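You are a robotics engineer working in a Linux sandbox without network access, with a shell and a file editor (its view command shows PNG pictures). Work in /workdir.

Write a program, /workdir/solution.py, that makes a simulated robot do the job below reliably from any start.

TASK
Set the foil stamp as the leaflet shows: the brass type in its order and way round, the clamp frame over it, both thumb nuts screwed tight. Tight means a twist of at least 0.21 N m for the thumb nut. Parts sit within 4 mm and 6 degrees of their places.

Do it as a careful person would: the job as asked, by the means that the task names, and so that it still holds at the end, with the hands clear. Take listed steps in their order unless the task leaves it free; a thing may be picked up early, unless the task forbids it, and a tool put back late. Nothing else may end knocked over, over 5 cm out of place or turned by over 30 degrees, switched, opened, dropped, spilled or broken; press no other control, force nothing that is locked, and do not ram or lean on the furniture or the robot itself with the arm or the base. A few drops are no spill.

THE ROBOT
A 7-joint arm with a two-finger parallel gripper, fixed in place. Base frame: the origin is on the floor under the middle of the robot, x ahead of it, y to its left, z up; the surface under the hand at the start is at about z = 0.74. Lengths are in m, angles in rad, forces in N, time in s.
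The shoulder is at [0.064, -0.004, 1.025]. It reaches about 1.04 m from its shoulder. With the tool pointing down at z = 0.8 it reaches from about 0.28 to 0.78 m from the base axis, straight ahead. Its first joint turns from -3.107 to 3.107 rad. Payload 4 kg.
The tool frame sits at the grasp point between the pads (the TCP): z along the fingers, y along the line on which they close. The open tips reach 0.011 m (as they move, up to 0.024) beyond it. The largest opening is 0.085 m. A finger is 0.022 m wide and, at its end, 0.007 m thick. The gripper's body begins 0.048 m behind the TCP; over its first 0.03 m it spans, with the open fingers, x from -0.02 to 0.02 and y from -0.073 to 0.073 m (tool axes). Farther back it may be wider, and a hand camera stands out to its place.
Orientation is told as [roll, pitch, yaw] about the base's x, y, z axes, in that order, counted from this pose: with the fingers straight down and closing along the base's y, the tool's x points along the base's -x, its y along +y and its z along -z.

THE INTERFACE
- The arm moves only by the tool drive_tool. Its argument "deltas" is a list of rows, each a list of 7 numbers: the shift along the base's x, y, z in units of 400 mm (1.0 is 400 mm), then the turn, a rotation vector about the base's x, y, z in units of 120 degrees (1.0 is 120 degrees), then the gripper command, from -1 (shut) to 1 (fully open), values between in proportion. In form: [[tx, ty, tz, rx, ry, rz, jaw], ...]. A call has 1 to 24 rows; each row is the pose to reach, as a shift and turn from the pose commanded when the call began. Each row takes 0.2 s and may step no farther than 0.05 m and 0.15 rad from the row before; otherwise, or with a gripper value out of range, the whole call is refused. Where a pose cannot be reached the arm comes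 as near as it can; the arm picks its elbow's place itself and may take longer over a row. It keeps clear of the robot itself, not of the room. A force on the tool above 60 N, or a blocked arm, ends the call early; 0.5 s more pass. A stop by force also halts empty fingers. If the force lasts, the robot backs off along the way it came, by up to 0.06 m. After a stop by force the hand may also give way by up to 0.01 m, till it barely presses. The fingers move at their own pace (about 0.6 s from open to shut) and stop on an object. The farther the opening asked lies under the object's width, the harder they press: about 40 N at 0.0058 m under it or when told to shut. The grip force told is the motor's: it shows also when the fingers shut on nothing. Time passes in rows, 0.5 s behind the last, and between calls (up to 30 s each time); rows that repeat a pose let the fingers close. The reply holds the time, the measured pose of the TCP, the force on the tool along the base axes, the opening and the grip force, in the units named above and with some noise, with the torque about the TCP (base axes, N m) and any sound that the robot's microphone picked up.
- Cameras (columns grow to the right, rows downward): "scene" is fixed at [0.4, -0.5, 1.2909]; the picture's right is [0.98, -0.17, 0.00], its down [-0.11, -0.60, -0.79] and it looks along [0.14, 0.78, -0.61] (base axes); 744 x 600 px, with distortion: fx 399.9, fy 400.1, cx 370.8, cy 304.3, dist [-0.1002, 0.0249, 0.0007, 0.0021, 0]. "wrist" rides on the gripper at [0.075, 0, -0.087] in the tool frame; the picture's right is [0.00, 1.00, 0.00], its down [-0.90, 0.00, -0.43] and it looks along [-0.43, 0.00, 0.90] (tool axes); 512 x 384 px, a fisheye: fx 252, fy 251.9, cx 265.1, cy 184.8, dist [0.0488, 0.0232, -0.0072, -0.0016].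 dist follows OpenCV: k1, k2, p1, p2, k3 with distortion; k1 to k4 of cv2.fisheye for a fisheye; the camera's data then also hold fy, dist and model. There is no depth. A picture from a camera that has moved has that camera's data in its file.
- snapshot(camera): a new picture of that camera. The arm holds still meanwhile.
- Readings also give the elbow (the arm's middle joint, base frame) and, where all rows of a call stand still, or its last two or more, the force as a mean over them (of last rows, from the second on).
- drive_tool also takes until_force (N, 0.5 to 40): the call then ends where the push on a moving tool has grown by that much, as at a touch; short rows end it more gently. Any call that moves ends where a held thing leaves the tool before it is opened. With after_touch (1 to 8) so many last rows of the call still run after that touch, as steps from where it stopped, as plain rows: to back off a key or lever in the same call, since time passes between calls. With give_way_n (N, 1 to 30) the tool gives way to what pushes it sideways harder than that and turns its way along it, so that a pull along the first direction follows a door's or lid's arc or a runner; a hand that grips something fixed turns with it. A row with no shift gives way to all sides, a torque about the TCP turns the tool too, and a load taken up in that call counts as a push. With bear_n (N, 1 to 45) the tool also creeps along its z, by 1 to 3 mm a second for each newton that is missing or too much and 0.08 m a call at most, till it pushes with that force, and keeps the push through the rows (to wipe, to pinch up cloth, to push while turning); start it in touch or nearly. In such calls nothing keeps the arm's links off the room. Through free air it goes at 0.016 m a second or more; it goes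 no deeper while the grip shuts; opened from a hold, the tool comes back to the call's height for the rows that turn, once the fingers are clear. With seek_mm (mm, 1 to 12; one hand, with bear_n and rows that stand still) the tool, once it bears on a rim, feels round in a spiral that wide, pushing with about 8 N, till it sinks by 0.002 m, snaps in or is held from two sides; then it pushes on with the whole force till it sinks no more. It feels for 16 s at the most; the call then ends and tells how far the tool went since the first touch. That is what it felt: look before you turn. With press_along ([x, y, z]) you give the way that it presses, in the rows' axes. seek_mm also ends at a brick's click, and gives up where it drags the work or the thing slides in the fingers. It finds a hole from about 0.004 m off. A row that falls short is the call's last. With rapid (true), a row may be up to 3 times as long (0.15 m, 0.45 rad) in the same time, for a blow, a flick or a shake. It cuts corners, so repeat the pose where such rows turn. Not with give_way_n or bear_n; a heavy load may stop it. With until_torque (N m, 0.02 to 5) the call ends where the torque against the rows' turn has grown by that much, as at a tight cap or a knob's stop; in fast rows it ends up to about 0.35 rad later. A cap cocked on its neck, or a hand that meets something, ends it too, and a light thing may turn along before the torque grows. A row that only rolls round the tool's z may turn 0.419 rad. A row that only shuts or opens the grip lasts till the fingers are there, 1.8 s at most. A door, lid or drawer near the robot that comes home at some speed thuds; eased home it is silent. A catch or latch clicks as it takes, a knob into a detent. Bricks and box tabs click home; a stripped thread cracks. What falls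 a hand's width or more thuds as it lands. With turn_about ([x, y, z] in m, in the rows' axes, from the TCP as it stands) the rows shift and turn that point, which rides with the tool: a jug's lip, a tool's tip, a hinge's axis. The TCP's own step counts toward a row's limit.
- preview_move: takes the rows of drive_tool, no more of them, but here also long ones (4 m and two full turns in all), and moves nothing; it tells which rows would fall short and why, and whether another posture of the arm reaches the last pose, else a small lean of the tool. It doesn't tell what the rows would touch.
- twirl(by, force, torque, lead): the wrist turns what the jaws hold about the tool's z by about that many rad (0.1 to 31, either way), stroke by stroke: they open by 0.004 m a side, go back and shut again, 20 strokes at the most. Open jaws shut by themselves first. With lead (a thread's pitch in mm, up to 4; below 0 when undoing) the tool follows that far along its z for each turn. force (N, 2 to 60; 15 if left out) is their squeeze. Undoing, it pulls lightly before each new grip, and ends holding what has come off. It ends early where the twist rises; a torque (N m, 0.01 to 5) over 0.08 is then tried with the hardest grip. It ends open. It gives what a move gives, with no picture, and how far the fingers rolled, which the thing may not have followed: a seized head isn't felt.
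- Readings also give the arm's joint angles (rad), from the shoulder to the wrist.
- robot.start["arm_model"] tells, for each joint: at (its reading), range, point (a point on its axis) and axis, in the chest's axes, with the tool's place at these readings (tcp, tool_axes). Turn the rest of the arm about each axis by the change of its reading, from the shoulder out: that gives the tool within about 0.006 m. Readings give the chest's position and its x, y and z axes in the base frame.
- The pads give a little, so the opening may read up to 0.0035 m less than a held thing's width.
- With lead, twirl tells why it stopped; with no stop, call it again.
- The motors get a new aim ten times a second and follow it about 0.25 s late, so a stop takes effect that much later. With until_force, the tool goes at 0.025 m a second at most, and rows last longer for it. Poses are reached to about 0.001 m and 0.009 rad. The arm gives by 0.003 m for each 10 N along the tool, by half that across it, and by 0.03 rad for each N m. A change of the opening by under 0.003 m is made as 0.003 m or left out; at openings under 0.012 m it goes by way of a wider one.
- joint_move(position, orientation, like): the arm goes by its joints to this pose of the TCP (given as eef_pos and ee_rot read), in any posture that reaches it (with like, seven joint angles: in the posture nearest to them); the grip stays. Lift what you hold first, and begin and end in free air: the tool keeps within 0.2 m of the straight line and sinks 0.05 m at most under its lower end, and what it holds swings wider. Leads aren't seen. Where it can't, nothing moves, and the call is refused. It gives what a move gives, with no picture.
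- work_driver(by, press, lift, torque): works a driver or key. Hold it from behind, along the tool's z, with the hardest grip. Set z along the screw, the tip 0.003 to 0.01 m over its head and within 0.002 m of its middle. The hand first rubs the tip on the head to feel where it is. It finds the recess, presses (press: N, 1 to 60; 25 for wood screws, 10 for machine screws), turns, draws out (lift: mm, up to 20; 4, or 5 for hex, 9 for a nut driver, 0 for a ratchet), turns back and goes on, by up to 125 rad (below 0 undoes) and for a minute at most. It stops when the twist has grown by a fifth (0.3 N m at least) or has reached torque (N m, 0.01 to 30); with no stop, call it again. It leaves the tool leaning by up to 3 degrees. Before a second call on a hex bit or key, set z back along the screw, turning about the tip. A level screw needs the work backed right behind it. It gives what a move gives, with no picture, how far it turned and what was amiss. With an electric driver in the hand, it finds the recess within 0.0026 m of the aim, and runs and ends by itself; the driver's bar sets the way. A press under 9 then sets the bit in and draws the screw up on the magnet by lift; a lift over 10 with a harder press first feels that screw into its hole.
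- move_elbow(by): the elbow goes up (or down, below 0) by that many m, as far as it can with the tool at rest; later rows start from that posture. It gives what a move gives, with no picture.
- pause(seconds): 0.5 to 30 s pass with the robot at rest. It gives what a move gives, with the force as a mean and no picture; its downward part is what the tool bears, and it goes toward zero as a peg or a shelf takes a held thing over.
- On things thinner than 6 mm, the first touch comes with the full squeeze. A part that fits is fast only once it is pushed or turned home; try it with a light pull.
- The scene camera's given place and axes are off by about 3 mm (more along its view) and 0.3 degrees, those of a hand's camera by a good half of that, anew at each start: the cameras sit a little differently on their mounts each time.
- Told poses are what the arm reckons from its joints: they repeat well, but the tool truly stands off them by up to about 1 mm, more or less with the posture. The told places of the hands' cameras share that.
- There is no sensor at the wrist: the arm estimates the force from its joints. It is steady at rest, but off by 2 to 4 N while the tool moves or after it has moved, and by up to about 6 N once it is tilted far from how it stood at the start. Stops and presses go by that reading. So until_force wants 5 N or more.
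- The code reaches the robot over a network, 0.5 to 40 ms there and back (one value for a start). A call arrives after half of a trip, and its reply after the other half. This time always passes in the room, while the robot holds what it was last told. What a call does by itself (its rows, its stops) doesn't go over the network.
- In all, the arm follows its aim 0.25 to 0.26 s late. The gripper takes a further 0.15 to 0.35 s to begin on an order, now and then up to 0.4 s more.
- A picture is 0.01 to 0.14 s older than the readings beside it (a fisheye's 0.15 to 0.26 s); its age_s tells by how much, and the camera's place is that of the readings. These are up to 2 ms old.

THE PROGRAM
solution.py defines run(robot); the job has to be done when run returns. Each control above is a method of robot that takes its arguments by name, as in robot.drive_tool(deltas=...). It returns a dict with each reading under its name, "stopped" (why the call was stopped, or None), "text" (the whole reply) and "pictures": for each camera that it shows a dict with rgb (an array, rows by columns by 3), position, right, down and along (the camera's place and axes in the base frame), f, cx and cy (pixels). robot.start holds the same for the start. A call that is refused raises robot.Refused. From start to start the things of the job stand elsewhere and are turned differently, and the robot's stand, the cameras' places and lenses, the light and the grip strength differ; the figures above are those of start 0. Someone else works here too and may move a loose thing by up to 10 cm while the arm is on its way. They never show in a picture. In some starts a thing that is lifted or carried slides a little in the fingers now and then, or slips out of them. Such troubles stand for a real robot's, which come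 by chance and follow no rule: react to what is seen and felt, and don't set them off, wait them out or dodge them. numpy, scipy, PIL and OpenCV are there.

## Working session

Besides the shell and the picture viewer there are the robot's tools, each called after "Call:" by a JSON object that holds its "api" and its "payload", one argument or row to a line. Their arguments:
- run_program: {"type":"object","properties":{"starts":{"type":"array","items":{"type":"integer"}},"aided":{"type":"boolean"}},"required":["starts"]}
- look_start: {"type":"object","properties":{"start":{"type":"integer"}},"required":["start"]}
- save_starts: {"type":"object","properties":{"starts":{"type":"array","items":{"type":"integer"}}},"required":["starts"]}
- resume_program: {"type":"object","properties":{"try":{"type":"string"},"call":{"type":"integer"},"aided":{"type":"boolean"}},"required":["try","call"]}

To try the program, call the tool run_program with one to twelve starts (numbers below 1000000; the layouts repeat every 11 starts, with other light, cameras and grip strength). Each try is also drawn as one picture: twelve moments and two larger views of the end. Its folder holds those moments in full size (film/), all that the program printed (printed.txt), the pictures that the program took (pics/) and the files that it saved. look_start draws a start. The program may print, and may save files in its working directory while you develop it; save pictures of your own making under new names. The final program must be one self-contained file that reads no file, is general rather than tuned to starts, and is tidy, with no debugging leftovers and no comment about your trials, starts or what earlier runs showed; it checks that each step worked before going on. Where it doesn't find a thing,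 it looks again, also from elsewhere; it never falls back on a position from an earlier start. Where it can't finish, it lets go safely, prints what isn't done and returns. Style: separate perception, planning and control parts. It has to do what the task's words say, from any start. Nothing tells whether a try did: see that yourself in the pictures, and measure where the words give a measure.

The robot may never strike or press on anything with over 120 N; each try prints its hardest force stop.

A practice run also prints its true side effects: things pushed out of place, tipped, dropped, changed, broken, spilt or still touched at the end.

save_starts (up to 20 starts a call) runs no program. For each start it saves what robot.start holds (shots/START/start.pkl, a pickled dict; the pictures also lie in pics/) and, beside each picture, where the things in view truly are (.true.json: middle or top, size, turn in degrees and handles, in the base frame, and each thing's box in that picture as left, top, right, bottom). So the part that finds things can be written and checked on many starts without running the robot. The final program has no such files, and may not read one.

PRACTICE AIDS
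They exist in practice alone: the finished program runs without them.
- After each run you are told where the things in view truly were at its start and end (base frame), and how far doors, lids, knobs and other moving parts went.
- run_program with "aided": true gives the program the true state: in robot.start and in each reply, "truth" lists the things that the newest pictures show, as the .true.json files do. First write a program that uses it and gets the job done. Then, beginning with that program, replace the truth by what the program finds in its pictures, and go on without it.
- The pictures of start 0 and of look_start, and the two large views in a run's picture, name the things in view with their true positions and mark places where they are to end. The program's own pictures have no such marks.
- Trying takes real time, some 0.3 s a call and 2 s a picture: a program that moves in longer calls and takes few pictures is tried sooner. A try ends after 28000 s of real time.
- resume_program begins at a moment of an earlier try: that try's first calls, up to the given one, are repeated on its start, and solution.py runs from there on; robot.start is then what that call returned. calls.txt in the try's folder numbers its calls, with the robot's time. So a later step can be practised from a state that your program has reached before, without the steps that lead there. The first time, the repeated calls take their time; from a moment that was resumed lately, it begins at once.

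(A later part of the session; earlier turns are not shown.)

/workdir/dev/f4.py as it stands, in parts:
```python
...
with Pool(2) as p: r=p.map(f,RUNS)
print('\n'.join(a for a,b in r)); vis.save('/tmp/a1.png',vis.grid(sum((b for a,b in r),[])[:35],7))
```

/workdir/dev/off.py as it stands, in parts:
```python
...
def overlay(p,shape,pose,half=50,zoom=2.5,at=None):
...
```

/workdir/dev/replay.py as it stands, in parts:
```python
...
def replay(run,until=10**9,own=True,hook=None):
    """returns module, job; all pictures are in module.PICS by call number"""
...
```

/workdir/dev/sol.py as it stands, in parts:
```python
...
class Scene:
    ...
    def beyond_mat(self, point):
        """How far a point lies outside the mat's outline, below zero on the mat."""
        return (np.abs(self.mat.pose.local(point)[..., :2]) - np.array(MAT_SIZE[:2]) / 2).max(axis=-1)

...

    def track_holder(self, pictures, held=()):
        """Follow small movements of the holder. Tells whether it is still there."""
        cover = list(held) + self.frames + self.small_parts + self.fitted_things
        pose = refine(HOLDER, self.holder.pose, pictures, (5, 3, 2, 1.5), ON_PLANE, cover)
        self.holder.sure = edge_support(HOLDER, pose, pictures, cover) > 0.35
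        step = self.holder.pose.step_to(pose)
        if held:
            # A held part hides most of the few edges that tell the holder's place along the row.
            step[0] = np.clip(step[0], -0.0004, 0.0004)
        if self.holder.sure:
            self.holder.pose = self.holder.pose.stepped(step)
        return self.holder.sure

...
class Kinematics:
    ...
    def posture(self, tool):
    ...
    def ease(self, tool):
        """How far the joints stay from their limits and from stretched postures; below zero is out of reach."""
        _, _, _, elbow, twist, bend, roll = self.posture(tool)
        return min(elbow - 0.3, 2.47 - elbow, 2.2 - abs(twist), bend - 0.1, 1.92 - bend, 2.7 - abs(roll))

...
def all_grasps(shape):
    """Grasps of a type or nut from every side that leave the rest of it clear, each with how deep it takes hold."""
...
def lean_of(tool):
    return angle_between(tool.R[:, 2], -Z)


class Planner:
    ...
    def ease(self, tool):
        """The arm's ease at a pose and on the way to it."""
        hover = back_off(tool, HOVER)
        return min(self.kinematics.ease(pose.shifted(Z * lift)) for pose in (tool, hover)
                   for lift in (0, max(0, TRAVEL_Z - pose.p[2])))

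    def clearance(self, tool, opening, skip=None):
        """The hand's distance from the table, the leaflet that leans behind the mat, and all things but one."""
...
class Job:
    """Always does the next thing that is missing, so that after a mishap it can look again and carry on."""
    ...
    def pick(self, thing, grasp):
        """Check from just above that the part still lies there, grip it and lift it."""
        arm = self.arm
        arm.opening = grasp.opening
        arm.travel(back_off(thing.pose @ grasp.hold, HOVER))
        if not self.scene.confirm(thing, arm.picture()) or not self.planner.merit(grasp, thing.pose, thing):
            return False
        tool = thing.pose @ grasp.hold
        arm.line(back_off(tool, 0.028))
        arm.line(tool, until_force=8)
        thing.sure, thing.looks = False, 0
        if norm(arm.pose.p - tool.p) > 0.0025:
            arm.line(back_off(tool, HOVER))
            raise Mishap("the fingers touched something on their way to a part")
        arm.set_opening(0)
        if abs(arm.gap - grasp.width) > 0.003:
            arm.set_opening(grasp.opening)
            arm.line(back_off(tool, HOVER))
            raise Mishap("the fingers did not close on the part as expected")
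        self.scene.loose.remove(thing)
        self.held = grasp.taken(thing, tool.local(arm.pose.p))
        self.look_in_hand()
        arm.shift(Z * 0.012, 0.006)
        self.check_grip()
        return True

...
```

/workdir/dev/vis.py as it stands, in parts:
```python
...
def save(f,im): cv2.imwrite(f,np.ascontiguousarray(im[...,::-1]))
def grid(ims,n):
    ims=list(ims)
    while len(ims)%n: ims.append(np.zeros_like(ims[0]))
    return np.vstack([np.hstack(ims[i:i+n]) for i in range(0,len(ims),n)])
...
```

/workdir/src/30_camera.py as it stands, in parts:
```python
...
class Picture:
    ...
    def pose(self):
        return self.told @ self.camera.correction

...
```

```bash
cd /workdir; ls runs | tail -8; T(){ cut -c1-200 | sed 's/look_in_hand/hand/;s/track_holder/track/'; }; echo 0; grep -v move_elbow runs/015_start0/trace.txt | head -34 | T; echo 3; grep -n "" runs/015_start3/trace.txt | grep -A22 "measure_fitted R" | T
```

```text
014_start2
014_start7
015_start0
015_start3
015_start4
015_start5
015_start8
015_start9
0
[2 t=6] joint_move  [0.569, 0.623, -0.007, 1.216, -0.175, 1.199, 1.049] None
[42 t=64] find_holder holder [641.94 100.24 748.  ] -89.96 True cam d[-0.5 0.9 2.2]r[0.0 -0.1 0.0] frame(537,100) A?(745,156) heart?(731,222) Y?(698,332) K?(734,-235) brass?(672,-260) B?(586,478) E?(4
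[52 t=83] examine B?(586,478) -> B(587,478) err[0.3 0.4 0.2] yaw0.1 tilt0/0
[55 t=87] confirm B True d[-0.1 -0.1 -0.0]r[-0.0 -0.0 0.0] sup 0.88 err[0.2 0.5 0.2] yaw0.2 tilt0/0
[60 t=92] hand B d[0.3 -0.1 -0.0]r[-0.0 -0.0 -0.0] free d[0.1 -0.0 -0.1]r[-0.0 -0.1 0.0] bias d[0.7 0.0 -0.3]r[0.0 -1.0 0.0] sup 0.91 err[0.2 0.5 0.6] yaw-0.4 tilt0/0
[61 t=93] pick B True lean 0 gap 0.0241 grip 40.0 q[0.696, 1.295, -0.218, 0.442, 0.209, 1.412, 0.757]
[65 t=99] hand B d[-0.2 0.0 -0.0]r[0.0 -0.0 0.0] free d[0.5 0.0 -0.9]r[-0.0 0.1 0.0] bias d[0.8 -0.0 -0.3]r[0.0 -1.0 -0.0] sup 0.86 err[0.3 0.5 1.1] yaw-0.4 tilt0/0
[65 t=99] track True d[-0.1 -0.2 0.0]r[0.0 -0.0 -0.0] sup 0.87
[72 t=108] hand B d[0.0 0.0 -0.0]r[0.0 -0.0 -0.1] free d[0.1 0.0 -0.7]r[0.0 0.6 -0.0] bias d[0.8 -0.0 -0.3]r[0.0 -1.0 0.1] sup 0.90 err[-0.   0.5  0.6] yaw-0.2 tilt0/0
[72 t=108] track True d[0.1 -0.1 0.0]r[0.0 -0.0 0.0] sup 0.86
[77 t=116] lower 2.8 d[-0.2 0.4 -2.8]r[0.0 0.2 -0.3] F[-1.0, 2.1, -0.3]
[78 t=133] drive_tool seek [-0.094, 0.925, -0.304, 1.304, 0.304, 0.955, 1.295] None
[78 t=133] feel_in 2.6 d[0.2 -0.5 -2.6]r[-0.2 -0.3 0.4]
[79 t=134] MISHAP sink the part 'B' does not go into its place
[85 t=144] hand B d[0.5 -0.0 -3.0]r[-0.0 1.1 -0.0] free d[0.2 -0.0 -0.3]r[-0.0 0.1 -0.0] bias d[0.6 0.0 -0.3]r[0.0 -1.0 0.1] sup 0.90 err[0.7 0.5 0.2] yaw0.2 tilt1/1
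[87 t=147] lower -0.5 d[-0.4 -0.6 0.6]r[0.1 0.1 0.2] F[-1.2, 0.5, 1.5]
[89 t=149] put_down at [ 601.38 -100.68  748.  ] tilt 0
[98 t=161] examine B?(602,-101) -> B(602,-100) err[-0.   0.7  0.3] yaw0.2 tilt0/0
[102 t=170] confirm B True d[0.1 -0.2 -0.0]r[0.0 -0.0 -0.2] sup 0.86 err[0.2 0.7 0.3] yaw-0.1 tilt0/0
[107 t=174] hand B d[-0.6 -0.1 -0.0]r[0.0 0.0 -0.1] free d[0.1 -0.0 -0.2]r[0.0 -0.0 -0.0] bias d[1.0 0.0 -1.2]r[0.0 -0.4 0.0] sup 0.90 err[0.5 0.3 0.5] yaw-0.2 tilt0/0
[108 t=176] pick B True lean 0 gap 0.0241 grip 39.7 q[0.112, 0.883, 0.543, 1.463, -0.517, 0.935, -1.52]
[113 t=185] hand B d[-0.0 0.0 -0.0]r[0.0 -0.0 -0.0] free d[0.2 0.0 -0.1]r[0.0 -0.3 -0.0] bias d[1.0 -0.0 -1.2]r[0.0 -0.4 0.1] sup 0.85 err[0.5 0.1 0.5] yaw0.1 tilt0/0
[113 t=185] track True d[-0.4 -1.2 0.0]r[0.0 -0.0 -0.6] sup 0.88
[120 t=194] hand B d[-0.0 0.0 -0.0]r[0.0 -0.0 -0.0] free d[-0.2 0.0 0.1]r[0.0 0.2 -0.0] bias d[1.1 -0.0 -1.2]r[0.0 -0.4 0.1] sup 0.90 err[0.1 0.6 0.8] yaw-0.5 tilt0/0
[120 t=194] track True d[0.4 -0.0 0.0]r[0.0 -0.0 0.0] sup 0.86
[125 t=202] lower 3.7 d[0.2 0.8 -3.7]r[0.1 -0.2 0.1] F[-0.3, 0.1, 1.1]
[126 t=219] drive_tool seek [-0.117, 0.935, -0.34, 1.29, 0.332, 0.976, 1.272] None
[126 t=219] feel_in 3.6 d[-0.3 2.0 -3.6]r[0.2 -0.1 0.6]
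[127 t=220] MISHAP sink the part 'B' does not go into its place
[133 t=230] hand B d[-0.1 -0.0 -3.9]r[0.0 0.9 0.0] free d[0.4 -0.0 -0.6]r[0.0 0.1 -0.0] bias d[1.1 0.0 -1.2]r[0.0 -0.4 0.1] sup 0.83 err[-0.1  0.4  0.6] yaw0.2 tilt1/1
[135 t=233] lower -0.1 d[-0.5 -0.0 0.1]r[-0.3 -0.0 0.1] F[-1.7, 0.7, 0.7]
[137 t=235] put_down at [ 601.38 -100.68  748.  ] tilt 0
[146 t=247] examine B?(602,-100) -> B(602,-100) err[-0.2  0.   0.3] yaw0.4 tilt0/0
[150 t=256] confirm B True d[-0.1 -0.1 -0.0]r[0.0 -0.0 -0.1] sup 0.87 err[-0.2 -0.1  0.3] yaw0.3 tilt0/0
3
60:[236 t=322] measure_fitted R True [0.29 0.11]
61:[245 t=335] examine brass?(750,336) -> Y(754,336) err[-0.7  0.8  0.3] yaw-0.3 tilt0/0
62:[250 t=346] confirm Y False d[0.0 0.0 0.0]r[0.0 0.0 0.0] sup 0.83 err[-0.7  0.8  0.3] yaw-0.3 tilt0/0
63:[250 t=346] pick Y False lean 27 gap 0.0355 grip 0.0 q[0.527, 1.117, -0.272, 0.878, 0.764, 0.995, 1.827]
64:[259 t=359] examine Y?(754,336) -> Y(754,336) err[-0.7  0.7  0.3] yaw-0.4 tilt0/0
65:[264 t=369] confirm Y False d[0.0 0.0 0.0]r[0.0 0.0 0.0] sup 0.69 err[-0.7  0.7  0.3] yaw-0.4 tilt0/0
66:[264 t=369] pick Y False lean 27 gap 0.0363 grip 0.2 q[0.511, 1.122, -0.319, 0.88, 0.812, 1.009, 1.813]
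67:[273 t=381] examine Y?(754,336) -> Y?(754,336) err[-0.7  0.7  0.3] yaw-0.4 tilt0/0 | frame(536,101) Y?(754,336) heart?(733,222) nut?(506,-76) nut?(462,-199)
68:[282 t=394] examine heart?(733,222) -> heart(733,223) err[-0.6  0.7  0.3] yaw0.3 tilt0/0
69:[284 t=404] joint_move  [0.532, 0.752, 0.026, 0.953, -0.016, 1.431, -0.508] None
70:[296 t=415] search frame(536,101) heart?(734,224) Y?(754,335) nut?(508,-74)
71:[306 t=436] examine Y?(754,335) -> Y(754,336) err[-0.7  0.7  0.3] yaw-0.4 tilt0/0
72:[311 t=447] confirm Y False d[0.0 0.0 0.0]r[0.0 0.0 0.0] sup 0.75 err[-0.7  0.7  0.3] yaw-0.4 tilt0/0
73:[311 t=447] pick Y False lean 27 gap 0.0355 grip 0.1 q[0.548, 1.114, -0.209, 0.873, 0.693, 0.983, 1.857]
74:[320 t=460] examine Y?(754,336) -> Y(754,336) err[-0.8  0.7  0.3] yaw-0.6 tilt0/0
75:[325 t=471] confirm Y False d[0.0 0.0 0.0]r[0.0 0.0 0.0] sup 0.80 err[-0.8  0.7  0.3] yaw-0.6 tilt0/0
76:[325 t=471] pick Y False lean 27 gap 0.0359 grip 0.1 q[0.545, 1.114, -0.225, 0.878, 0.716, 0.988, 1.845]
77:[334 t=483] examine Y?(754,336) -> Y?(754,336) err[-0.8  0.7  0.3] yaw-0.6 tilt0/0 | frame(536,101) heart?(734,224) Y?(754,336) nut?(508,-74)
78:[343 t=496] examine heart?(734,224) -> heart(733,223) err[-0.7  0.6  0.3] yaw0.2 tilt0/0
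79:[345 t=510] joint_move  [0.843, 0.614, 0.033, 1.358, 0.185, 1.393, -2.438] None
80:[358 t=528] search frame(535,101) heart?(737,222) brass?(752,334) nut?(511,-75) nut?(462,-197)
81:[368 t=549] examine brass?(752,334) -> Y(754,336) err[-0.6  0.9  0.3] yaw-0.4 tilt0/0
82:[373 t=560] confirm Y False d[0.0 0.0 0.0]r[0.0 0.0 0.0] sup 0.81 err[-0.6  0.9  0.3] yaw-0.4 tilt0/0
```

```bash
cd /workdir && T(){ cut -c1-200 | sed 's/look_in_hand/hand/;s/track_holder/track/'; }; echo 4; grep -B3 MISHAP runs/015_start4/trace.txt | head -4 | T;  grep -A30 "confirm frame" runs/015_start4/trace.txt | head -42| T; echo 8; grep -A22 "confirm frame" runs/015_start8/trace.txt | head -30| T; echo 5; grep -v move_elbow runs/015_start5/trace.txt | grep "examine\|MISHAP\|find_h\|put_down" | T
```

```text
4
[291 t=412] hand R d[-2.0 -0.1 1.4]r[0.0 2.3 -0.2] free d[-0.3 -0.0 0.4]r[0.0 0.2 -0.0] bias d[2.9 0.1 -2.1]r[0.1 -2.8 0.3] sup 0.81 err[-0.4  2.4  1.4] yaw0.4 tilt2/0
[291 t=412] track True d[0.4 0.2 0.0]r[0.0 0.0 0.0] sup 0.92
[291 t=412] can_place ease 0.85 [('holder(641,51)', np.float64(1.2)), ('E?(641,48)', np.float64(0.2))]
[291 t=412] MISHAP set_type the type has slid too far in the fingers
[420 t=599] confirm frame True d[-0.4 0.1 -0.0]r[0.0 0.0 -0.1] sup 0.67 err[-0.4  1.   0.4] yaw0.0 tilt0/0
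[425 t=604] hand frame d[-0.3 0.1 -0.0]r[-0.0 -0.0 0.2] free d[-0.0 0.0 -0.1]r[-0.0 0.1 0.0] bias d[-0.0 -0.1 -0.7]r[-0.0 0.4 -0.1] sup 0.65 err[-0.3  1.3  0.6] yaw0.1 tilt0/0
[426 t=606] pick frame True lean 0 gap 0.0481 grip 32.2 q[0.319, 0.738, 0.335, 1.731, -0.342, 0.73, -1.381]
[429 t=608] hand frame d[0.5 -0.3 -0.0]r[0.0 0.0 -0.1] free d[0.5 -0.2 0.0]r[0.0 0.2 -0.0] bias d[-0.5 0.3 -0.7]r[-0.0 0.4 0.0] sup 0.70 err[-0.1  1.5 -0.6] yaw0.1 tilt0/0
[429 t=608] track True d[-0.0 -0.0 0.0]r[0.0 -0.0 -0.2] sup 0.98
[432 t=611] hand frame d[-0.1 0.1 -0.9]r[-0.1 0.3 -0.0] free d[0.0 -0.0 -0.0]r[-0.1 0.0 -0.0] bias d[-0.0 0.1 -0.7]r[-0.0 0.4 0.0] sup 0.70 err[-0.2  1.4 -1.5] yaw0.0 tilt0/0
[438 t=621] lower -0.2 d[-0.2 0.1 0.2]r[-0.0 -0.2 0.0] F[0.4, -0.2, -0.6]
[447 t=633] track True d[-0.0 0.2 0.0]r[0.0 0.0 0.0] sup 0.92
[447 t=633] measure_fitted frame False 
[447 t=633] MISHAP verify the part 'frame' does not sit in its place
[455 t=649] track True d[0.0 -0.2 0.0]r[0.0 0.0 0.0] sup 0.92
[455 t=649] measure_fitted B True [0.58 1.22]
[455 t=649] measure_fitted A True [0.97 1.14]
[455 t=649] measure_fitted K True [-0.24  0.85]
[455 t=649] measure_fitted E True [0.66 0.89]
[455 t=649] measure_fitted R True [-1.18  1.2 ]
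[455 t=649] measure_fitted Y True [-0.76  1.44]
[455 t=649] measure_fitted heart True [-1.97  1.43]
[464 t=660] examine frame?(642,51) -> frame(641,53,t1) err[ 0.3  3.4 -2.4] yaw0.0 tilt1/0
[464 t=660] MISHAP restage there is no safe way to grip a part
[471 t=671] track True d[-0.0 0.0 0.0]r[0.0 0.0 -0.0] sup 0.91
[471 t=671] measure_fitted B True [0.18 1.07]
[471 t=671] measure_fitted A True [0.7  0.94]
[471 t=671] measure_fitted K True [-0.22  0.03]
[471 t=671] measure_fitted E True [0.33 0.65]
[471 t=671] measure_fitted R True [-0.62  1.43]
[471 t=671] measure_fitted Y True [0.34 1.67]
[471 t=671] measure_fitted heart True [-1.62  1.59]
[480 t=683] examine frame?(641,53,t1) -> frame(641,-3,t1) err[  0.4 -53.   -2. ] yaw0.1 tilt1/0
[483 t=688] confirm frame True d[0.0 0.0 0.6]r[-0.0 -0.2 -0.0] sup 0.50 err[  0.4 -53.   -1.4] yaw0.1 tilt1/0
[488 t=693] hand frame d[-0.7 -0.3 0.0]r[-0.0 0.0 -0.4] free d[-0.0 -0.1 0.1]r[-0.0 -0.1 -0.1] bias d[0.1 -0.0 0.4]r[-0.0 0.8 0.2] sup 0.45 err[  0.3 -53.3  -1.6] yaw-0.1 tilt1/0
[489 t=695] pick frame True lean 1 gap 0.0481 grip 32.9 q[0.15, 0.911, 0.312, 1.297, -0.3, 0.993, -1.347]
[492 t=698] hand frame d[0.1 -0.0 0.0]r[0.0 0.0 -0.1] free d[0.1 -0.0 0.0]r[0.0 -0.1 -0.1] bias d[-0.0 -0.0 0.4]r[-0.0 0.8 0.2] sup 0.57 err[  0.1 -54.   -0.8] yaw-0.1 tilt1/1
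[492 t=698] track True d[0.0 0.3 0.0]r[0.0 -0.0 -0.1] sup 0.92
[495 t=701] hand frame d[-0.0 0.1 0.0]r[-0.0 0.0 0.1] free d[0.0 0.2 -1.0]r[-0.0 -0.1 -0.1] bias d[-0.0 -0.2 0.4]r[-0.0 0.8 0.1] sup 0.54 err[  0.2 -53.2  -0.9] yaw-0.0 tilt0/1
[500 t=710] lower 16.6 d[-0.0 0.0 -16.6]r[0.1 -0.3 0.2] F[-0.6, -0.1, -4.5]
[501 t=727] drive_tool seek [0.255, 0.902, 0.328, 1.312, -0.309, 0.974, -1.436] None
[501 t=727] feel_in 13.5 d[2.0 0.9 -13.5]r[0.2 0.1 0.2]
[502 t=728] MISHAP sink the part 'frame' does not go into its place
[506 t=731] hand frame d[-0.1 0.1 0.3]r[-0.0 2.0 0.1] free d[-0.0 0.0 -0.0]r[-0.0 0.1 0.0] bias d[-0.0 -0.1 0.4]r[-0.0 0.8 0.1] sup 0.58 err[  0.2 -53.7   0.9] yaw-0.0 tilt2/3
[508 t=734] lower 0.7 d[-0.3 -0.7 -0.7]r[0.1 -0.2 -0.1] F[0.8, -0.4, 0.8]
[510 t=736] put_down at [641.4   -3.   759.87] tilt 1
8
[361 t=500] confirm frame True d[-0.3 -0.0 0.0]r[0.0 -0.0 -0.1] sup 0.80 err[-0.9 -0.2  0.6] yaw-0.1 tilt0/0
[366 t=505] hand frame d[-0.4 0.3 -0.0]r[-0.0 -0.0 0.1] free d[-0.0 0.0 -0.1]r[-0.0 0.0 0.0] bias d[-0.0 -0.1 -0.6]r[-0.0 0.2 -0.0] sup 0.71 err[-1.5 -0.2  0. ] yaw-0.1 tilt0/0
[367 t=506] pick frame True lean 0 gap 0.0479 grip 23.5 q[0.274, 0.745, 0.428, 1.749, -0.428, 0.744, -1.199]
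[370 t=509] hand frame d[0.6 -0.4 -0.0]r[0.0 0.0 -0.1] free d[0.6 -0.2 -0.1]r[0.0 0.2 -0.0] bias d[-0.6 0.3 -0.6]r[-0.0 0.2 0.0] sup 0.73 err[-0.8  0.1  0. ] yaw-0.1 tilt0/0
[370 t=509] track True d[0.0 0.3 0.0]r[0.0 -0.0 -0.2] sup 0.97
[373 t=511] hand frame d[-0.2 0.0 -0.0]r[-0.0 -0.0 -0.1] free d[0.3 -0.1 -0.6]r[-0.0 -0.0 -0.0] bias d[-0.4 0.2 -0.6]r[-0.0 0.2 0.1] sup 0.72 err[-0.5 -0.6  0.6] yaw-0.2 tilt0/0
[378 t=519] lower 0.5 d[0.4 -0.8 -0.5]r[0.0 0.1 -0.0] F[2.1, -0.9, 2.8]
[387 t=531] track True d[0.0 -0.2 0.0]r[-0.0 0.0 0.1] sup 0.95
[387 t=531] measure_fitted frame False 
[387 t=531] MISHAP verify the part 'frame' does not sit in its place
[395 t=547] track True d[-0.0 -0.0 0.0]r[0.0 0.0 -0.0] sup 0.95
[395 t=547] measure_fitted B True [-0.6  -1.23]
[395 t=547] measure_fitted A True [ 0.75 -0.21]
[395 t=547] measure_fitted K True [-0.34 -0.5 ]
[395 t=547] measure_fitted E True [0.86 1.51]
[395 t=547] measure_fitted R True [-0.01  0.35]
[395 t=547] measure_fitted Y True [-1.18 -1.09]
[395 t=547] measure_fitted heart True [-1.18  0.84]
[404 t=558] examine frame?(642,0) -> frame(642,-0,t2) err[-0.7 -0.2  0.1] yaw-0.1 tilt3/0
[407 t=562] confirm frame True d[-0.1 -0.2 -0.2]r[0.1 0.2 0.0] sup 0.72 err[-0.5 -0.3 -0.1] yaw-0.0 tilt2/0
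[412 t=568] MISHAP pick the fingers did not close on the part as expected
[419 t=578] track True d[-0.0 1.3 -0.0]r[-0.0 -0.0 0.3] sup 0.59
[419 t=578] measure_fitted B False 
[419 t=578] MISHAP verify the part 'B' does not sit in its place
[428 t=591] examine B?(642,-70) -> GONE err[-6.1  0.4  0.3] yaw0.2 tilt0/0 | nut?(474,-374) nut?(362,-271) frame?(643,-0,t2) A(647,-47,t4) E?(644,-4) Y?(642,39) heart?(643,66)
[432 t=599] confirm A True d[-0.1 -0.1 0.0]r[0.1 -0.0 -0.1] sup 0.72 err[-0.9  0.3  0.5] yaw0.3 tilt4/0
[435 t=603] MISHAP pick the fingers touched something on their way to a part
[444 t=618] examine A?(647,-47,t4) -> A(647,-48,t1) err[-0.6 -0.9  0.5] yaw0.2 tilt1/0
[448 t=626] confirm A True d[-0.1 -0.1 0.0]r[0.0 -0.0 0.1] sup 0.72 err[-0.7 -0.8  0.5] yaw0.4 tilt1/0
[451 t=630] MISHAP pick the fingers touched something on their way to a part
5
[42 t=66] find_holder holder [641.83 -99.77 748.  ] -89.99 True cam d[0.1 3.1 -0.9]r[-0.0 0.0 0.0] frame(537,-100) A?(728,-70) brass?(714,276) K?(736,-367) heart?(597,90) Y?(626,229) E?(547,282) R?(61
[54 t=86] examine brass?(714,276) -> brass(719,276,t90) err[-0.3  0.3  0.2] yaw-2.9 tilt91/90
[63 t=103] examine A?(728,-70) -> A(727,-70) err[-0.1 -0.   0.3] yaw-0.3 tilt0/0
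[79 t=124] put_down at [521.92 122.84 748.  ] tilt 0
[88 t=139] examine R?(614,-358) -> R(612,-359) err[-0.1 -0.   0.2] yaw-0.7 tilt0/0
[104 t=160] put_down at [ 523.16 -297.16  748.  ] tilt 0
[104 t=160] MISHAP restage there is no safe way to grip a part
[116 t=178] examine brass?(719,276,t90) -> brass(718,276,t89) err[-0.4  0.4 -0. ] yaw-3.6 tilt90/90
[116 t=178] MISHAP restage there is no safe way to grip a part
[128 t=197] examine brass?(718,276,t89) -> brass?(718,276,t89) err[-0.4  0.4 -0. ] yaw-3.6 tilt90/90 | frame(537,-100) brass?(718,276,t89) K?(736,-367) heart?(597,90) Y?(626,229) E?(547,282) nut?(508,
[139 t=216] examine K?(736,-367) -> K(736,-367) err[-0.1  0.2  0.2] yaw-0.4 tilt0/0
[149 t=232] examine heart?(597,90) -> heart(597,89) err[-0.1  0.1  0.3] yaw-0.1 tilt0/0
[158 t=247] examine Y?(626,229) -> Y(626,228) err[-0.1  0.2  0.3] yaw0.0 tilt0/0
[169 t=262] examine E?(547,282) -> E(550,283) err[-0.3 -0.5  0.2] yaw0.1 tilt0/0
[178 t=276] examine A?(522,122) -> A(522,122) err[0.3 0.2 0.3] yaw-0.0 tilt0/0
[188 t=293] examine R?(524,-297) -> R(523,-297) err[ 0.1 -0.7  0.2] yaw0.2 tilt0/0
[214 t=336] examine brass?(718,278) -> brass(718,276,t89) err[-0.4  0.4 -0.1] yaw-2.6 tilt90/90
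[214 t=336] MISHAP restage there is no safe way to grip a part
[225 t=353] examine brass?(718,276,t89) -> brass(718,276,t89) err[-0.4  0.4  0. ] yaw-3.6 tilt90/90
[225 t=353] MISHAP restage there is no safe way to grip a part
[236 t=370] examine brass?(718,276,t89) -> brass?(718,276,t89) err[-0.4  0.4  0. ] yaw-3.6 tilt90/90 | frame(537,-99) K?(737,-367) R?(526,-296) heart?(597,89) brass?(718,276,t89) A?(527,123) E?(552,28
[246 t=386] examine K?(737,-367) -> K(736,-367) err[0.  0.1 0.3] yaw-0.3 tilt0/0
[255 t=399] examine R?(526,-296) -> R(523,-297) err[ 0.3 -0.6  0.3] yaw0.0 tilt0/0
[264 t=413] examine heart?(597,89) -> heart(597,89) err[-0.   0.   0.3] yaw0.3 tilt0/0
[273 t=426] examine A?(527,123) -> A(522,122) err[0.3 0.1 0.3] yaw-0.1 tilt0/0
[284 t=441] examine E?(552,283) -> E(550,283) err[-0.3 -0.4  0.2] yaw-0.1 tilt0/0
[293 t=454] examine Y?(625,232) -> Y(626,228) err[-0.1  0.1  0.3] yaw0.1 tilt0/0
[324 t=510] examine brass?(712,276) -> brass?(712,276) err[-6.6 -1.   2.2] yaw-86.0 tilt0/90 | frame(536,-99) heart?(597,90) Y?(627,229) brass?(712,276) A?(521,124) R?(523,-296) E?(547,282) brass?(736
[334 t=528] examine brass?(736,-360) -> K(736,-367) err[-0.1  0.1  0.3] yaw-0.4 tilt0/0
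[346 t=546] examine brass?(712,276) -> brass(714,276,t89) err[-4.8 -2.1  0.9] yaw-0.7 tilt90/90
[354 t=562] MISHAP pick the fingers touched something on their way to a part
```

```bash
cd /workdir && cat > /tmp/v.py <<'E'
from replay import *
import vis, off
class Done(Stop): pass
def hook(m):
    g=m.Job.restage
    def r(j,t): m.T=t; raise Done('x')
    m.Job.restage=r
m,j=replay('runs/015_start5',hook=hook); t=m.T; pl=j.planner
print(t.pose.p,t.pose.R,t.shape.size,j.scene.beyond_mat(t.centre))
for depth,g in m.all_grasps(t.shape):
    tool=t.pose@g.hold
    if m.lean_of(tool)<.96 and depth==.002 and tool.R[0,1]>0: print(f'{np.degrees(m.lean_of(tool)):.0f} along{tool.R[:,2]} ease {pl.ease(tool):.2f} q{pl.kinematics.posture(tool)} clear {pl.clearance(tool,g.opening,t)*1e3:.1f}')
ps=[m.PICS[k] for k in sorted(m.PICS)[-3:]]
ims=[off.overlay(p,t.shape,t.pose,50,3) for p in ps]
m,j=replay('runs/015_start5',until=347); t=[x for x in j.scene.loose if x.name=='brass'][0]
ps=[m.PICS[k] for k in sorted(m.PICS)[-3:]]
ims+=[off.overlay(p,t.shape,t.pose,50,3) for p in ps]
vis.save('/tmp/a1.png',vis.grid(ims,3))
E
./py /tmp/v.py | grep -v Trouble
```

```text
[0.72 0.27 0.75] [[ 0.01 -0.99  0.11]
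 [-0.01  0.11  0.99]
 [-1.   -0.01 -0.01]] [0.02 0.03 0.02] 0.02256807138238942
55 along[-0.08 -0.81 -0.58] ease -0.30 q[0.67 1.67 0.   0.   0.75 2.11 0.96] clear -13.3
46 along[-0.07 -0.71 -0.7 ] ease -0.30 q[0.65 1.62 0.   0.   0.63 2.04 0.95] clear 1.2
37 along[-0.06 -0.6  -0.8 ] ease -0.30 q[0.62 1.58 0.   0.   0.51 1.96 0.94] clear 2.4
28 along[-0.04 -0.46 -0.88] ease -0.30 q[0.57 1.55 0.   0.   0.4  1.88 0.95] clear 3.8
```

View /tmp/a1.png

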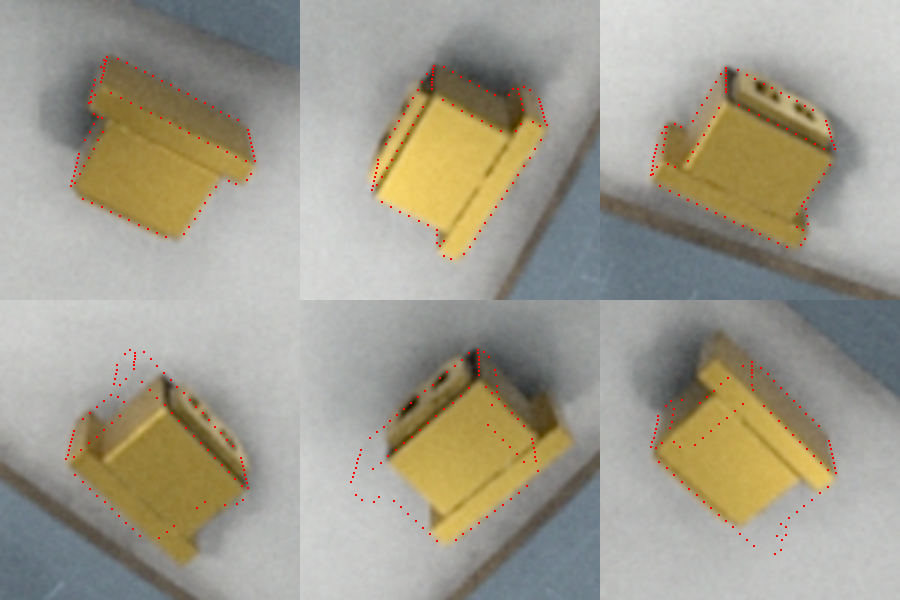

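```bash
cd /workdir && wc -l src/* dev/*.py && cat src/10_geometry.py src/20_models.py
```

```text
   150 src/10_geometry.py
   174 src/20_models.py
   178 src/30_camera.py
   521 src/40_finding.py
   295 src/50_planning.py
   122 src/70_control.py
   288 src/80_job.py
    12 src/glyphs.txt
    54 dev/base.py
    23 dev/base2.py
     9 dev/ed.py
    15 dev/f1.py
    22 dev/f2.py
    14 dev/f3.py
    17 dev/f4.py
    31 dev/f5.py
    34 dev/g1.py
    33 dev/g2.py
    80 dev/log.py
    32 dev/m1.py
    29 dev/m2.py
    62 dev/meas.py
    27 dev/off.py
    30 dev/p1.py
     9 dev/p2.py
    34 dev/replay.py
  1739 dev/sol.py
    53 dev/t1.py
    12 dev/t2.py
    27 dev/vis.py
  4126 total
"""Set the foil stamp: seven brass types in the holder, the clamp frame over them, two thumb nuts tight.

The file has five parts: geometry, models of the things, perception, planning and control. The job itself
comes last. Lengths are in metres, angles in radians.
"""
import itertools
from contextlib import suppress
from dataclasses import dataclass
from functools import cache, partial

import cv2
import numpy as np
from scipy import fft, ndimage
from scipy.spatial.transform import Rotation

# ======================================================================================================
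# Geometry
# ======================================================================================================

X, Y, Z = np.eye(3)
TAU = 2 * np.pi
TOOL_DOWN = np.diag([-1.0, 1.0, -1.0])
HALF_TURN = np.array([0, 0, 0, 0, 0, np.pi])


def best_of(scored):
    """The pair with the highest score among pairs of score and item."""
    return max(scored, key=lambda pair: pair[0], default=(-np.inf, None))


def norm(v):
    return np.linalg.norm(v, axis=-1)


def unit(v):
    return v / (norm(v)[..., None] + 1e-12)


def turn(vector):
    """Rotation matrix of a rotation vector."""
    return cv2.Rodrigues(np.array(vector, float))[0]


def turn_vector(matrix):
    return Rotation.from_matrix(matrix).as_rotvec()


def turn_onto(a, b):
    """Rotation vector of the shortest turn that takes direction a to direction b."""
    axis = np.cross(a, b)
    return unit(axis) * np.arctan2(norm(axis), np.dot(a, b))


def angle_between(a, b):
    return float(np.arccos(np.clip(np.dot(unit(a), unit(b)), -1, 1)))


def angle_about(axis, a, b):
    """The signed angle from a to b about an axis that is square to both."""
    return float(np.arctan2(np.cross(a, b) @ axis, a @ b))


def heading(angle):
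    return np.array([np.cos(angle), np.sin(angle), 0.0])


def wrap(angle):
    return (angle + np.pi) % TAU - np.pi


class Pose:
    """A rigid transform. `a @ b` chains two; calling one maps points."""

    def __init__(self, p=(0, 0, 0), R=np.eye(3)):
        self.p, self.R = np.array(p, float), np.array(R, float)

    def __matmul__(self, other):
        return Pose(self(other.p), self.R @ other.R)

    def __call__(self, points):
        return np.asarray(points, float) @ self.R.T + self.p

    def local(self, points):
        return (np.asarray(points, float) - self.p) @ self.R

    def inverse(self):
        return Pose(-self.p @ self.R, self.R.T)

    def shifted(self, shift):
        return Pose(self.p + shift, self.R)

    def stepped(self, step):
        """Moved by a shift and a rotation vector, both in its own axes."""
        return self @ Pose(step[:3], turn(step[3:]))

    def step_to(self, other):
        relative = self.inverse() @ other
        return np.r_[relative.p, turn_vector(relative.R)]

    def levelled(self):
        return Pose(self.p, turn(turn_onto(self.R[:, 2], Z)) @ self.R)

    @property
    def tilt(self):
        return angle_between(self.R[:, 2], Z)

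    @property
    def yaw(self):
        level = self.levelled().R
        return float(np.arctan2(level[1, 0], level[0, 0]))


def flat_pose(p, yaw):
    return Pose(p, turn(Z * yaw))


def box(half_x, half_y, low, high, x=0.0, y=0.0):
    """An axis-aligned box as its two extreme corners."""
    return np.array([[x - half_x, y - half_y, low], [x + half_x, y + half_y, high]])


def box_edge_points(one_box, spacing):
    """Points along the twelve edges of a box."""
    counts = np.ceil((one_box[1] - one_box[0]) / spacing).astype(int) + 1
    index = np.indices(counts).reshape(3, -1).T
    index = index[((index == 0) | (index == counts - 1)).sum(axis=1) >= 2]
    return one_box[0] + index / (counts - 1) * (one_box[1] - one_box[0])


def box_distance(points, boxes):
    """Distance of each point from the nearest box, below zero inside."""
    nearest = np.full(len(points), np.inf)
    for low, high in boxes:
        out = np.maximum(low - points, points - high)
        nearest = np.minimum(nearest, norm(np.maximum(out, 0)) + np.minimum(out.max(axis=1), 0))
    return nearest


def hidden(points, eye, boxes, grow=-1e-4):
    """Whether the line from each point to the eye passes through one of the boxes."""
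    way = eye - points
    way = 1 / np.where(np.abs(way) < 1e-9, 1e-9, way)
    result = np.zeros(len(points), bool)
    for low, high in boxes:
        a, b = (low - grow - points) * way, (high + grow - points) * way
        enter, leave = np.minimum(a, b).max(axis=1), np.maximum(a, b).min(axis=1)
        result |= (enter < leave) & (leave > 0) & (enter < 1)
    return result


# ======================================================================================================
# Models of the things and of the hand
# ======================================================================================================

TABLE_Z = 0.74
MAT_SIZE = (0.70, 0.30, 0.008)
MAT_Z = TABLE_Z + MAT_SIZE[2]

# A type's own axes: origin under its foot, x along the row, y towards the letter's top, z out of its face.
# The leaflet sets the types from the holder's +x end on, with the red stripe on the holder's -y side.
WORD = ("B", "A", "K", "E", "R", "Y", "heart")
TYPE_WIDTH = {"B": 0.0195, "A": 0.0256, "K": 0.0224, "E": 0.0180, "R": 0.0207, "Y": 0.0237, "heart": 0.0266}
FLANGE_LENGTH, FLANGE_HEIGHT = 0.033, 0.005
BODY_LENGTH, BODY_HEIGHT, TYPE_HEIGHT = 0.024, 0.0218, 0.024

# The ways a type can rest: on its foot, on a side, on flange and shoulder, on its face.
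LIES = (Z * 0, Y * np.pi / 2, X * np.radians(104), X * np.pi)

# Outlines of the mirrored letters as x, y pairs in tenths of a millimetre; later rings are counters.
#GLYPHS

HOLDER_SIZE = (0.280, 0.060, 0.013)
POCKET_LENGTH, POCKET_WIDTH, POCKET_FLOOR = 0.160, 0.0344, 0.008
STUD_X, STUD_RADIUS, STUD_TOP = 0.120, 0.004, 0.030
FRAME_SIZE = (0.272, 0.048, 0.0054)
WINDOW_LENGTH, WINDOW_WIDTH, FRAME_HOLE_RADIUS = 0.163, 0.027, 0.0046
NUT_RADIUS, NUT_HOLE_RADIUS, NUT_HEIGHT = 0.0138, 0.0042, 0.0124
REST_X, REST_SIZE = 0.1, (0.010, 0.060, 0.008)
THREAD_PITCH, TIGHT_TWIST = 0.00125, 0.21
# The heights of a nut's underside on the holder: where it meets the thread, and down on the frame.
NUT_START, NUT_SEAT = STUD_TOP - 0.0045, HOLDER_SIZE[2] + FRAME_SIZE[2]

MAX_OPENING, FINGER_HALF_WIDTH = 0.085, 0.011


class Shape:
    """A rigid thing: boxes that fill it, and points on its edges with the edges' directions."""

    def __init__(self, boxes, edges, marking=()):
        self.boxes = np.array(boxes)
        lines = list(edges) + list(marking)
        self.points = np.vstack([points for points, _ in lines])
        self.tangents = np.vstack([tangents for _, tangents in lines])
        # A marking lies on a face that looks along z, with its brighter side to the left of its edges.
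        self.is_marking = np.arange(len(self.points)) >= sum(len(points) for points, _ in edges)
        self.hull = np.vstack([box_edge_points(one, 0.006) for one in self.boxes])
        self.size = np.ptp(self.hull, axis=0)
        self.centre = self.hull.min(axis=0) + self.size / 2


@dataclass(eq=False)
class Thing:
    """A thing on the table. `looks` counts the close looks it has had, `sure` whether its pose fits the pictures."""
    name: str
    shape: Shape
    pose: Pose
    sure: bool = False
    looks: int = 0

    @property
    def centre(self):
        return self.pose(self.shape.centre)

    def covers(self, point, margin):
        """Whether a point lies over the thing's outline, widened by a margin."""
        return bool((np.abs(self.pose.local(point)[:2]) < self.shape.size[:2] / 2 + margin).all())


def line(a, b, spacing, inset=0.0015):
    a, b = np.array(a, float), np.array(b, float)
    length = norm(b - a)
    count = max(1, round((length - 2 * inset) / spacing))
    along = length / 2 + (np.arange(count) - (count - 1) / 2) * spacing
    return a + along[:, None] * unit(b - a), np.tile(unit(b - a), (count, 1))


def rectangle(length, width, z, spacing):
    corners = [(length / 2 * i, width / 2 * j, z) for i, j in ((1, 1), (-1, 1), (-1, -1), (1, -1))]
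    return [line(corners[i - 1], corners[i], spacing if i % 2 else min(spacing, width / 9)) for i in range(4)]


def circle(x, z, radius, count):
    ways = np.array([heading(TAU * i / count) for i in range(count)])
    return ways * radius + (x, 0, z), np.cross(Z, ways)


def rim_boxes(size, length, width, low):
    """Four boxes round a rectangular opening."""
    side, end = (size[1] - width) / 4, (size[0] - length) / 4
    return ([box(size[0] / 2, side, low, size[2], y=s * (width / 2 + side)) for s in (-1, 1)]
            + [box(end, size[1] / 2, low, size[2], x=s * (length / 2 + end)) for s in (-1, 1)])


def glyph_rings(letter):
    return [np.array(ring.split(), float).reshape(-1, 2) * 1e-4 for ring in GLYPHS[letter]]


def glyph_covers(letter, points):
    """How much of each point of the type's face the letter covers, from 0 to 1, with a soft edge."""
    depth = [[cv2.pointPolygonTest((ring * 1e3).astype(np.float32), (1e3 * x, 1e3 * y), True) for x, y in points]
             for ring in glyph_rings(letter)]
    depth = np.min([depth[0]] + [np.negative(counter) for counter in depth[1:]], axis=0)
    return np.clip(0.5 + depth / 1.4, 0, 1)


def type_shape(width, letter=None):
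    w, flange, body = np.array([width, FLANGE_LENGTH, BODY_LENGTH]) / 2 - 0.00015
    edges = rectangle(2 * w, 2 * body, BODY_HEIGHT, 0.002) + rectangle(2 * w, 2 * flange, 0, 0.002)
    for s in (-1, 1):
        edges.append(line((-w, s * flange, FLANGE_HEIGHT), (w, s * flange, FLANGE_HEIGHT), 0.003))
        for x in (-w, w):
            edges += [line((x, s * body, FLANGE_HEIGHT), (x, s * body, BODY_HEIGHT), 0.002),
                      line((x, s * body, FLANGE_HEIGHT), (x, s * flange, FLANGE_HEIGHT), 0.0015, 0.0008),
                      line((x, s * flange, 0), (x, s * flange, FLANGE_HEIGHT), 0.0015, 0.0008)]
    marking = [line((*ring[i - 1], TYPE_HEIGHT), (*ring[i], TYPE_HEIGHT), 0.0012, 0.0005)
               for ring in (glyph_rings(letter) if letter else []) for i in range(len(ring))]
    return Shape([box(w, flange, 0, FLANGE_HEIGHT), box(w, body, 0, BODY_HEIGHT)], edges, marking)


def nut_shape():
    slabs = [box(NUT_RADIUS * np.cos(a), NUT_RADIUS * np.sin(a), 0, NUT_HEIGHT) for a in np.radians([15, 35, 55, 75])]
    rims = [circle(0, z, NUT_RADIUS, 36) for z in (0, NUT_HEIGHT)]
    hole, along = circle(0, NUT_HEIGHT, NUT_HOLE_RADIUS, 24)
    return Shape(slabs, rims, [(hole, -along)])


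TYPES = {letter: type_shape(width, letter) for letter, width in TYPE_WIDTH.items()}
BLANKS = {letter: type_shape(width) for letter, width in TYPE_WIDTH.items()}
NUT = nut_shape()
MAT = Shape([box(MAT_SIZE[0] / 2, MAT_SIZE[1] / 2, -MAT_SIZE[2], 0)], rectangle(*MAT_SIZE[:2], 0, 0.012))
REST = Shape([box(REST_SIZE[0] / 2, REST_SIZE[1] / 2, -REST_SIZE[2], 0)], rectangle(*REST_SIZE[:2], 0, 0.005))
HOLDER = Shape(
    [box(HOLDER_SIZE[0] / 2, HOLDER_SIZE[1] / 2, 0, POCKET_FLOOR)]
    + rim_boxes(HOLDER_SIZE, POCKET_LENGTH, POCKET_WIDTH, 0)
    + [box(STUD_RADIUS, STUD_RADIUS, 0, STUD_TOP, x=s * STUD_X) for s in (-1, 1)],
    rectangle(*HOLDER_SIZE, 0.005) + rectangle(POCKET_LENGTH, POCKET_WIDTH, HOLDER_SIZE[2], 0.005))
FRAME = Shape(
    rim_boxes(FRAME_SIZE, WINDOW_LENGTH, WINDOW_WIDTH, 0),
    [edge for z in (0, FRAME_SIZE[2])
     for edge in rectangle(*FRAME_SIZE[:2], z, 0.005) + rectangle(WINDOW_LENGTH, WINDOW_WIDTH, z, 0.005)]
    + [circle(s * STUD_X, FRAME_SIZE[2], FRAME_HOLE_RADIUS, 14) for s in (-1, 1)])


def tip_reach(opening):
    """How far the finger tips stand beyond the TCP."""
    return float(np.interp(opening, [0, 0.024, 0.036, 0.048, 0.060, 0.085],
                           [0.0235, 0.0232, 0.0223, 0.0209, 0.0183, 0.0118]))


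def finger_boxes(opening):
    """Fingers, links and palm in the tool frame."""
    tip, pad = tip_reach(opening), opening / 2
    boxes = [box(0.02, 0.073, -0.100, -0.048)]
    for s in (-1, 1):
        boxes += [box(FINGER_HALF_WIDTH, 0.0037, tip - 0.038, tip, y=s * (pad + 0.0037)),
                  box(FINGER_HALF_WIDTH, 0.0065, tip - 0.038, tip - 0.017, y=s * (pad + 0.0065)),
                  box(0.0195, 0.017, -0.048, tip - 0.037, y=s * (pad + 0.014))]
    return boxes


def hand_boxes(opening):
    """The whole hand with its wrist, its camera and the other fittings."""
    return finger_boxes(opening) + [box(0.040, 0.040, -0.30, -0.095), box(0.020, 0.016, -0.115, -0.080, x=0.080),
                                    box(0.013, 0.022, -0.120, -0.080, x=-0.043),
                                    box(0.024, 0.047, -0.165, -0.133, x=0.060)]


def type_place(letter):
    """A type's place on the holder: pushed up towards the pocket's +x end, the last one midway in the room left."""
    before = sum(TYPE_WIDTH[other] for other in WORD[:WORD.index(letter)])
    x = -before / 2 if letter == WORD[-1] else POCKET_LENGTH / 2 - before - TYPE_WIDTH[letter] / 2
    return Pose((x, 0, POCKET_FLOOR))
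```

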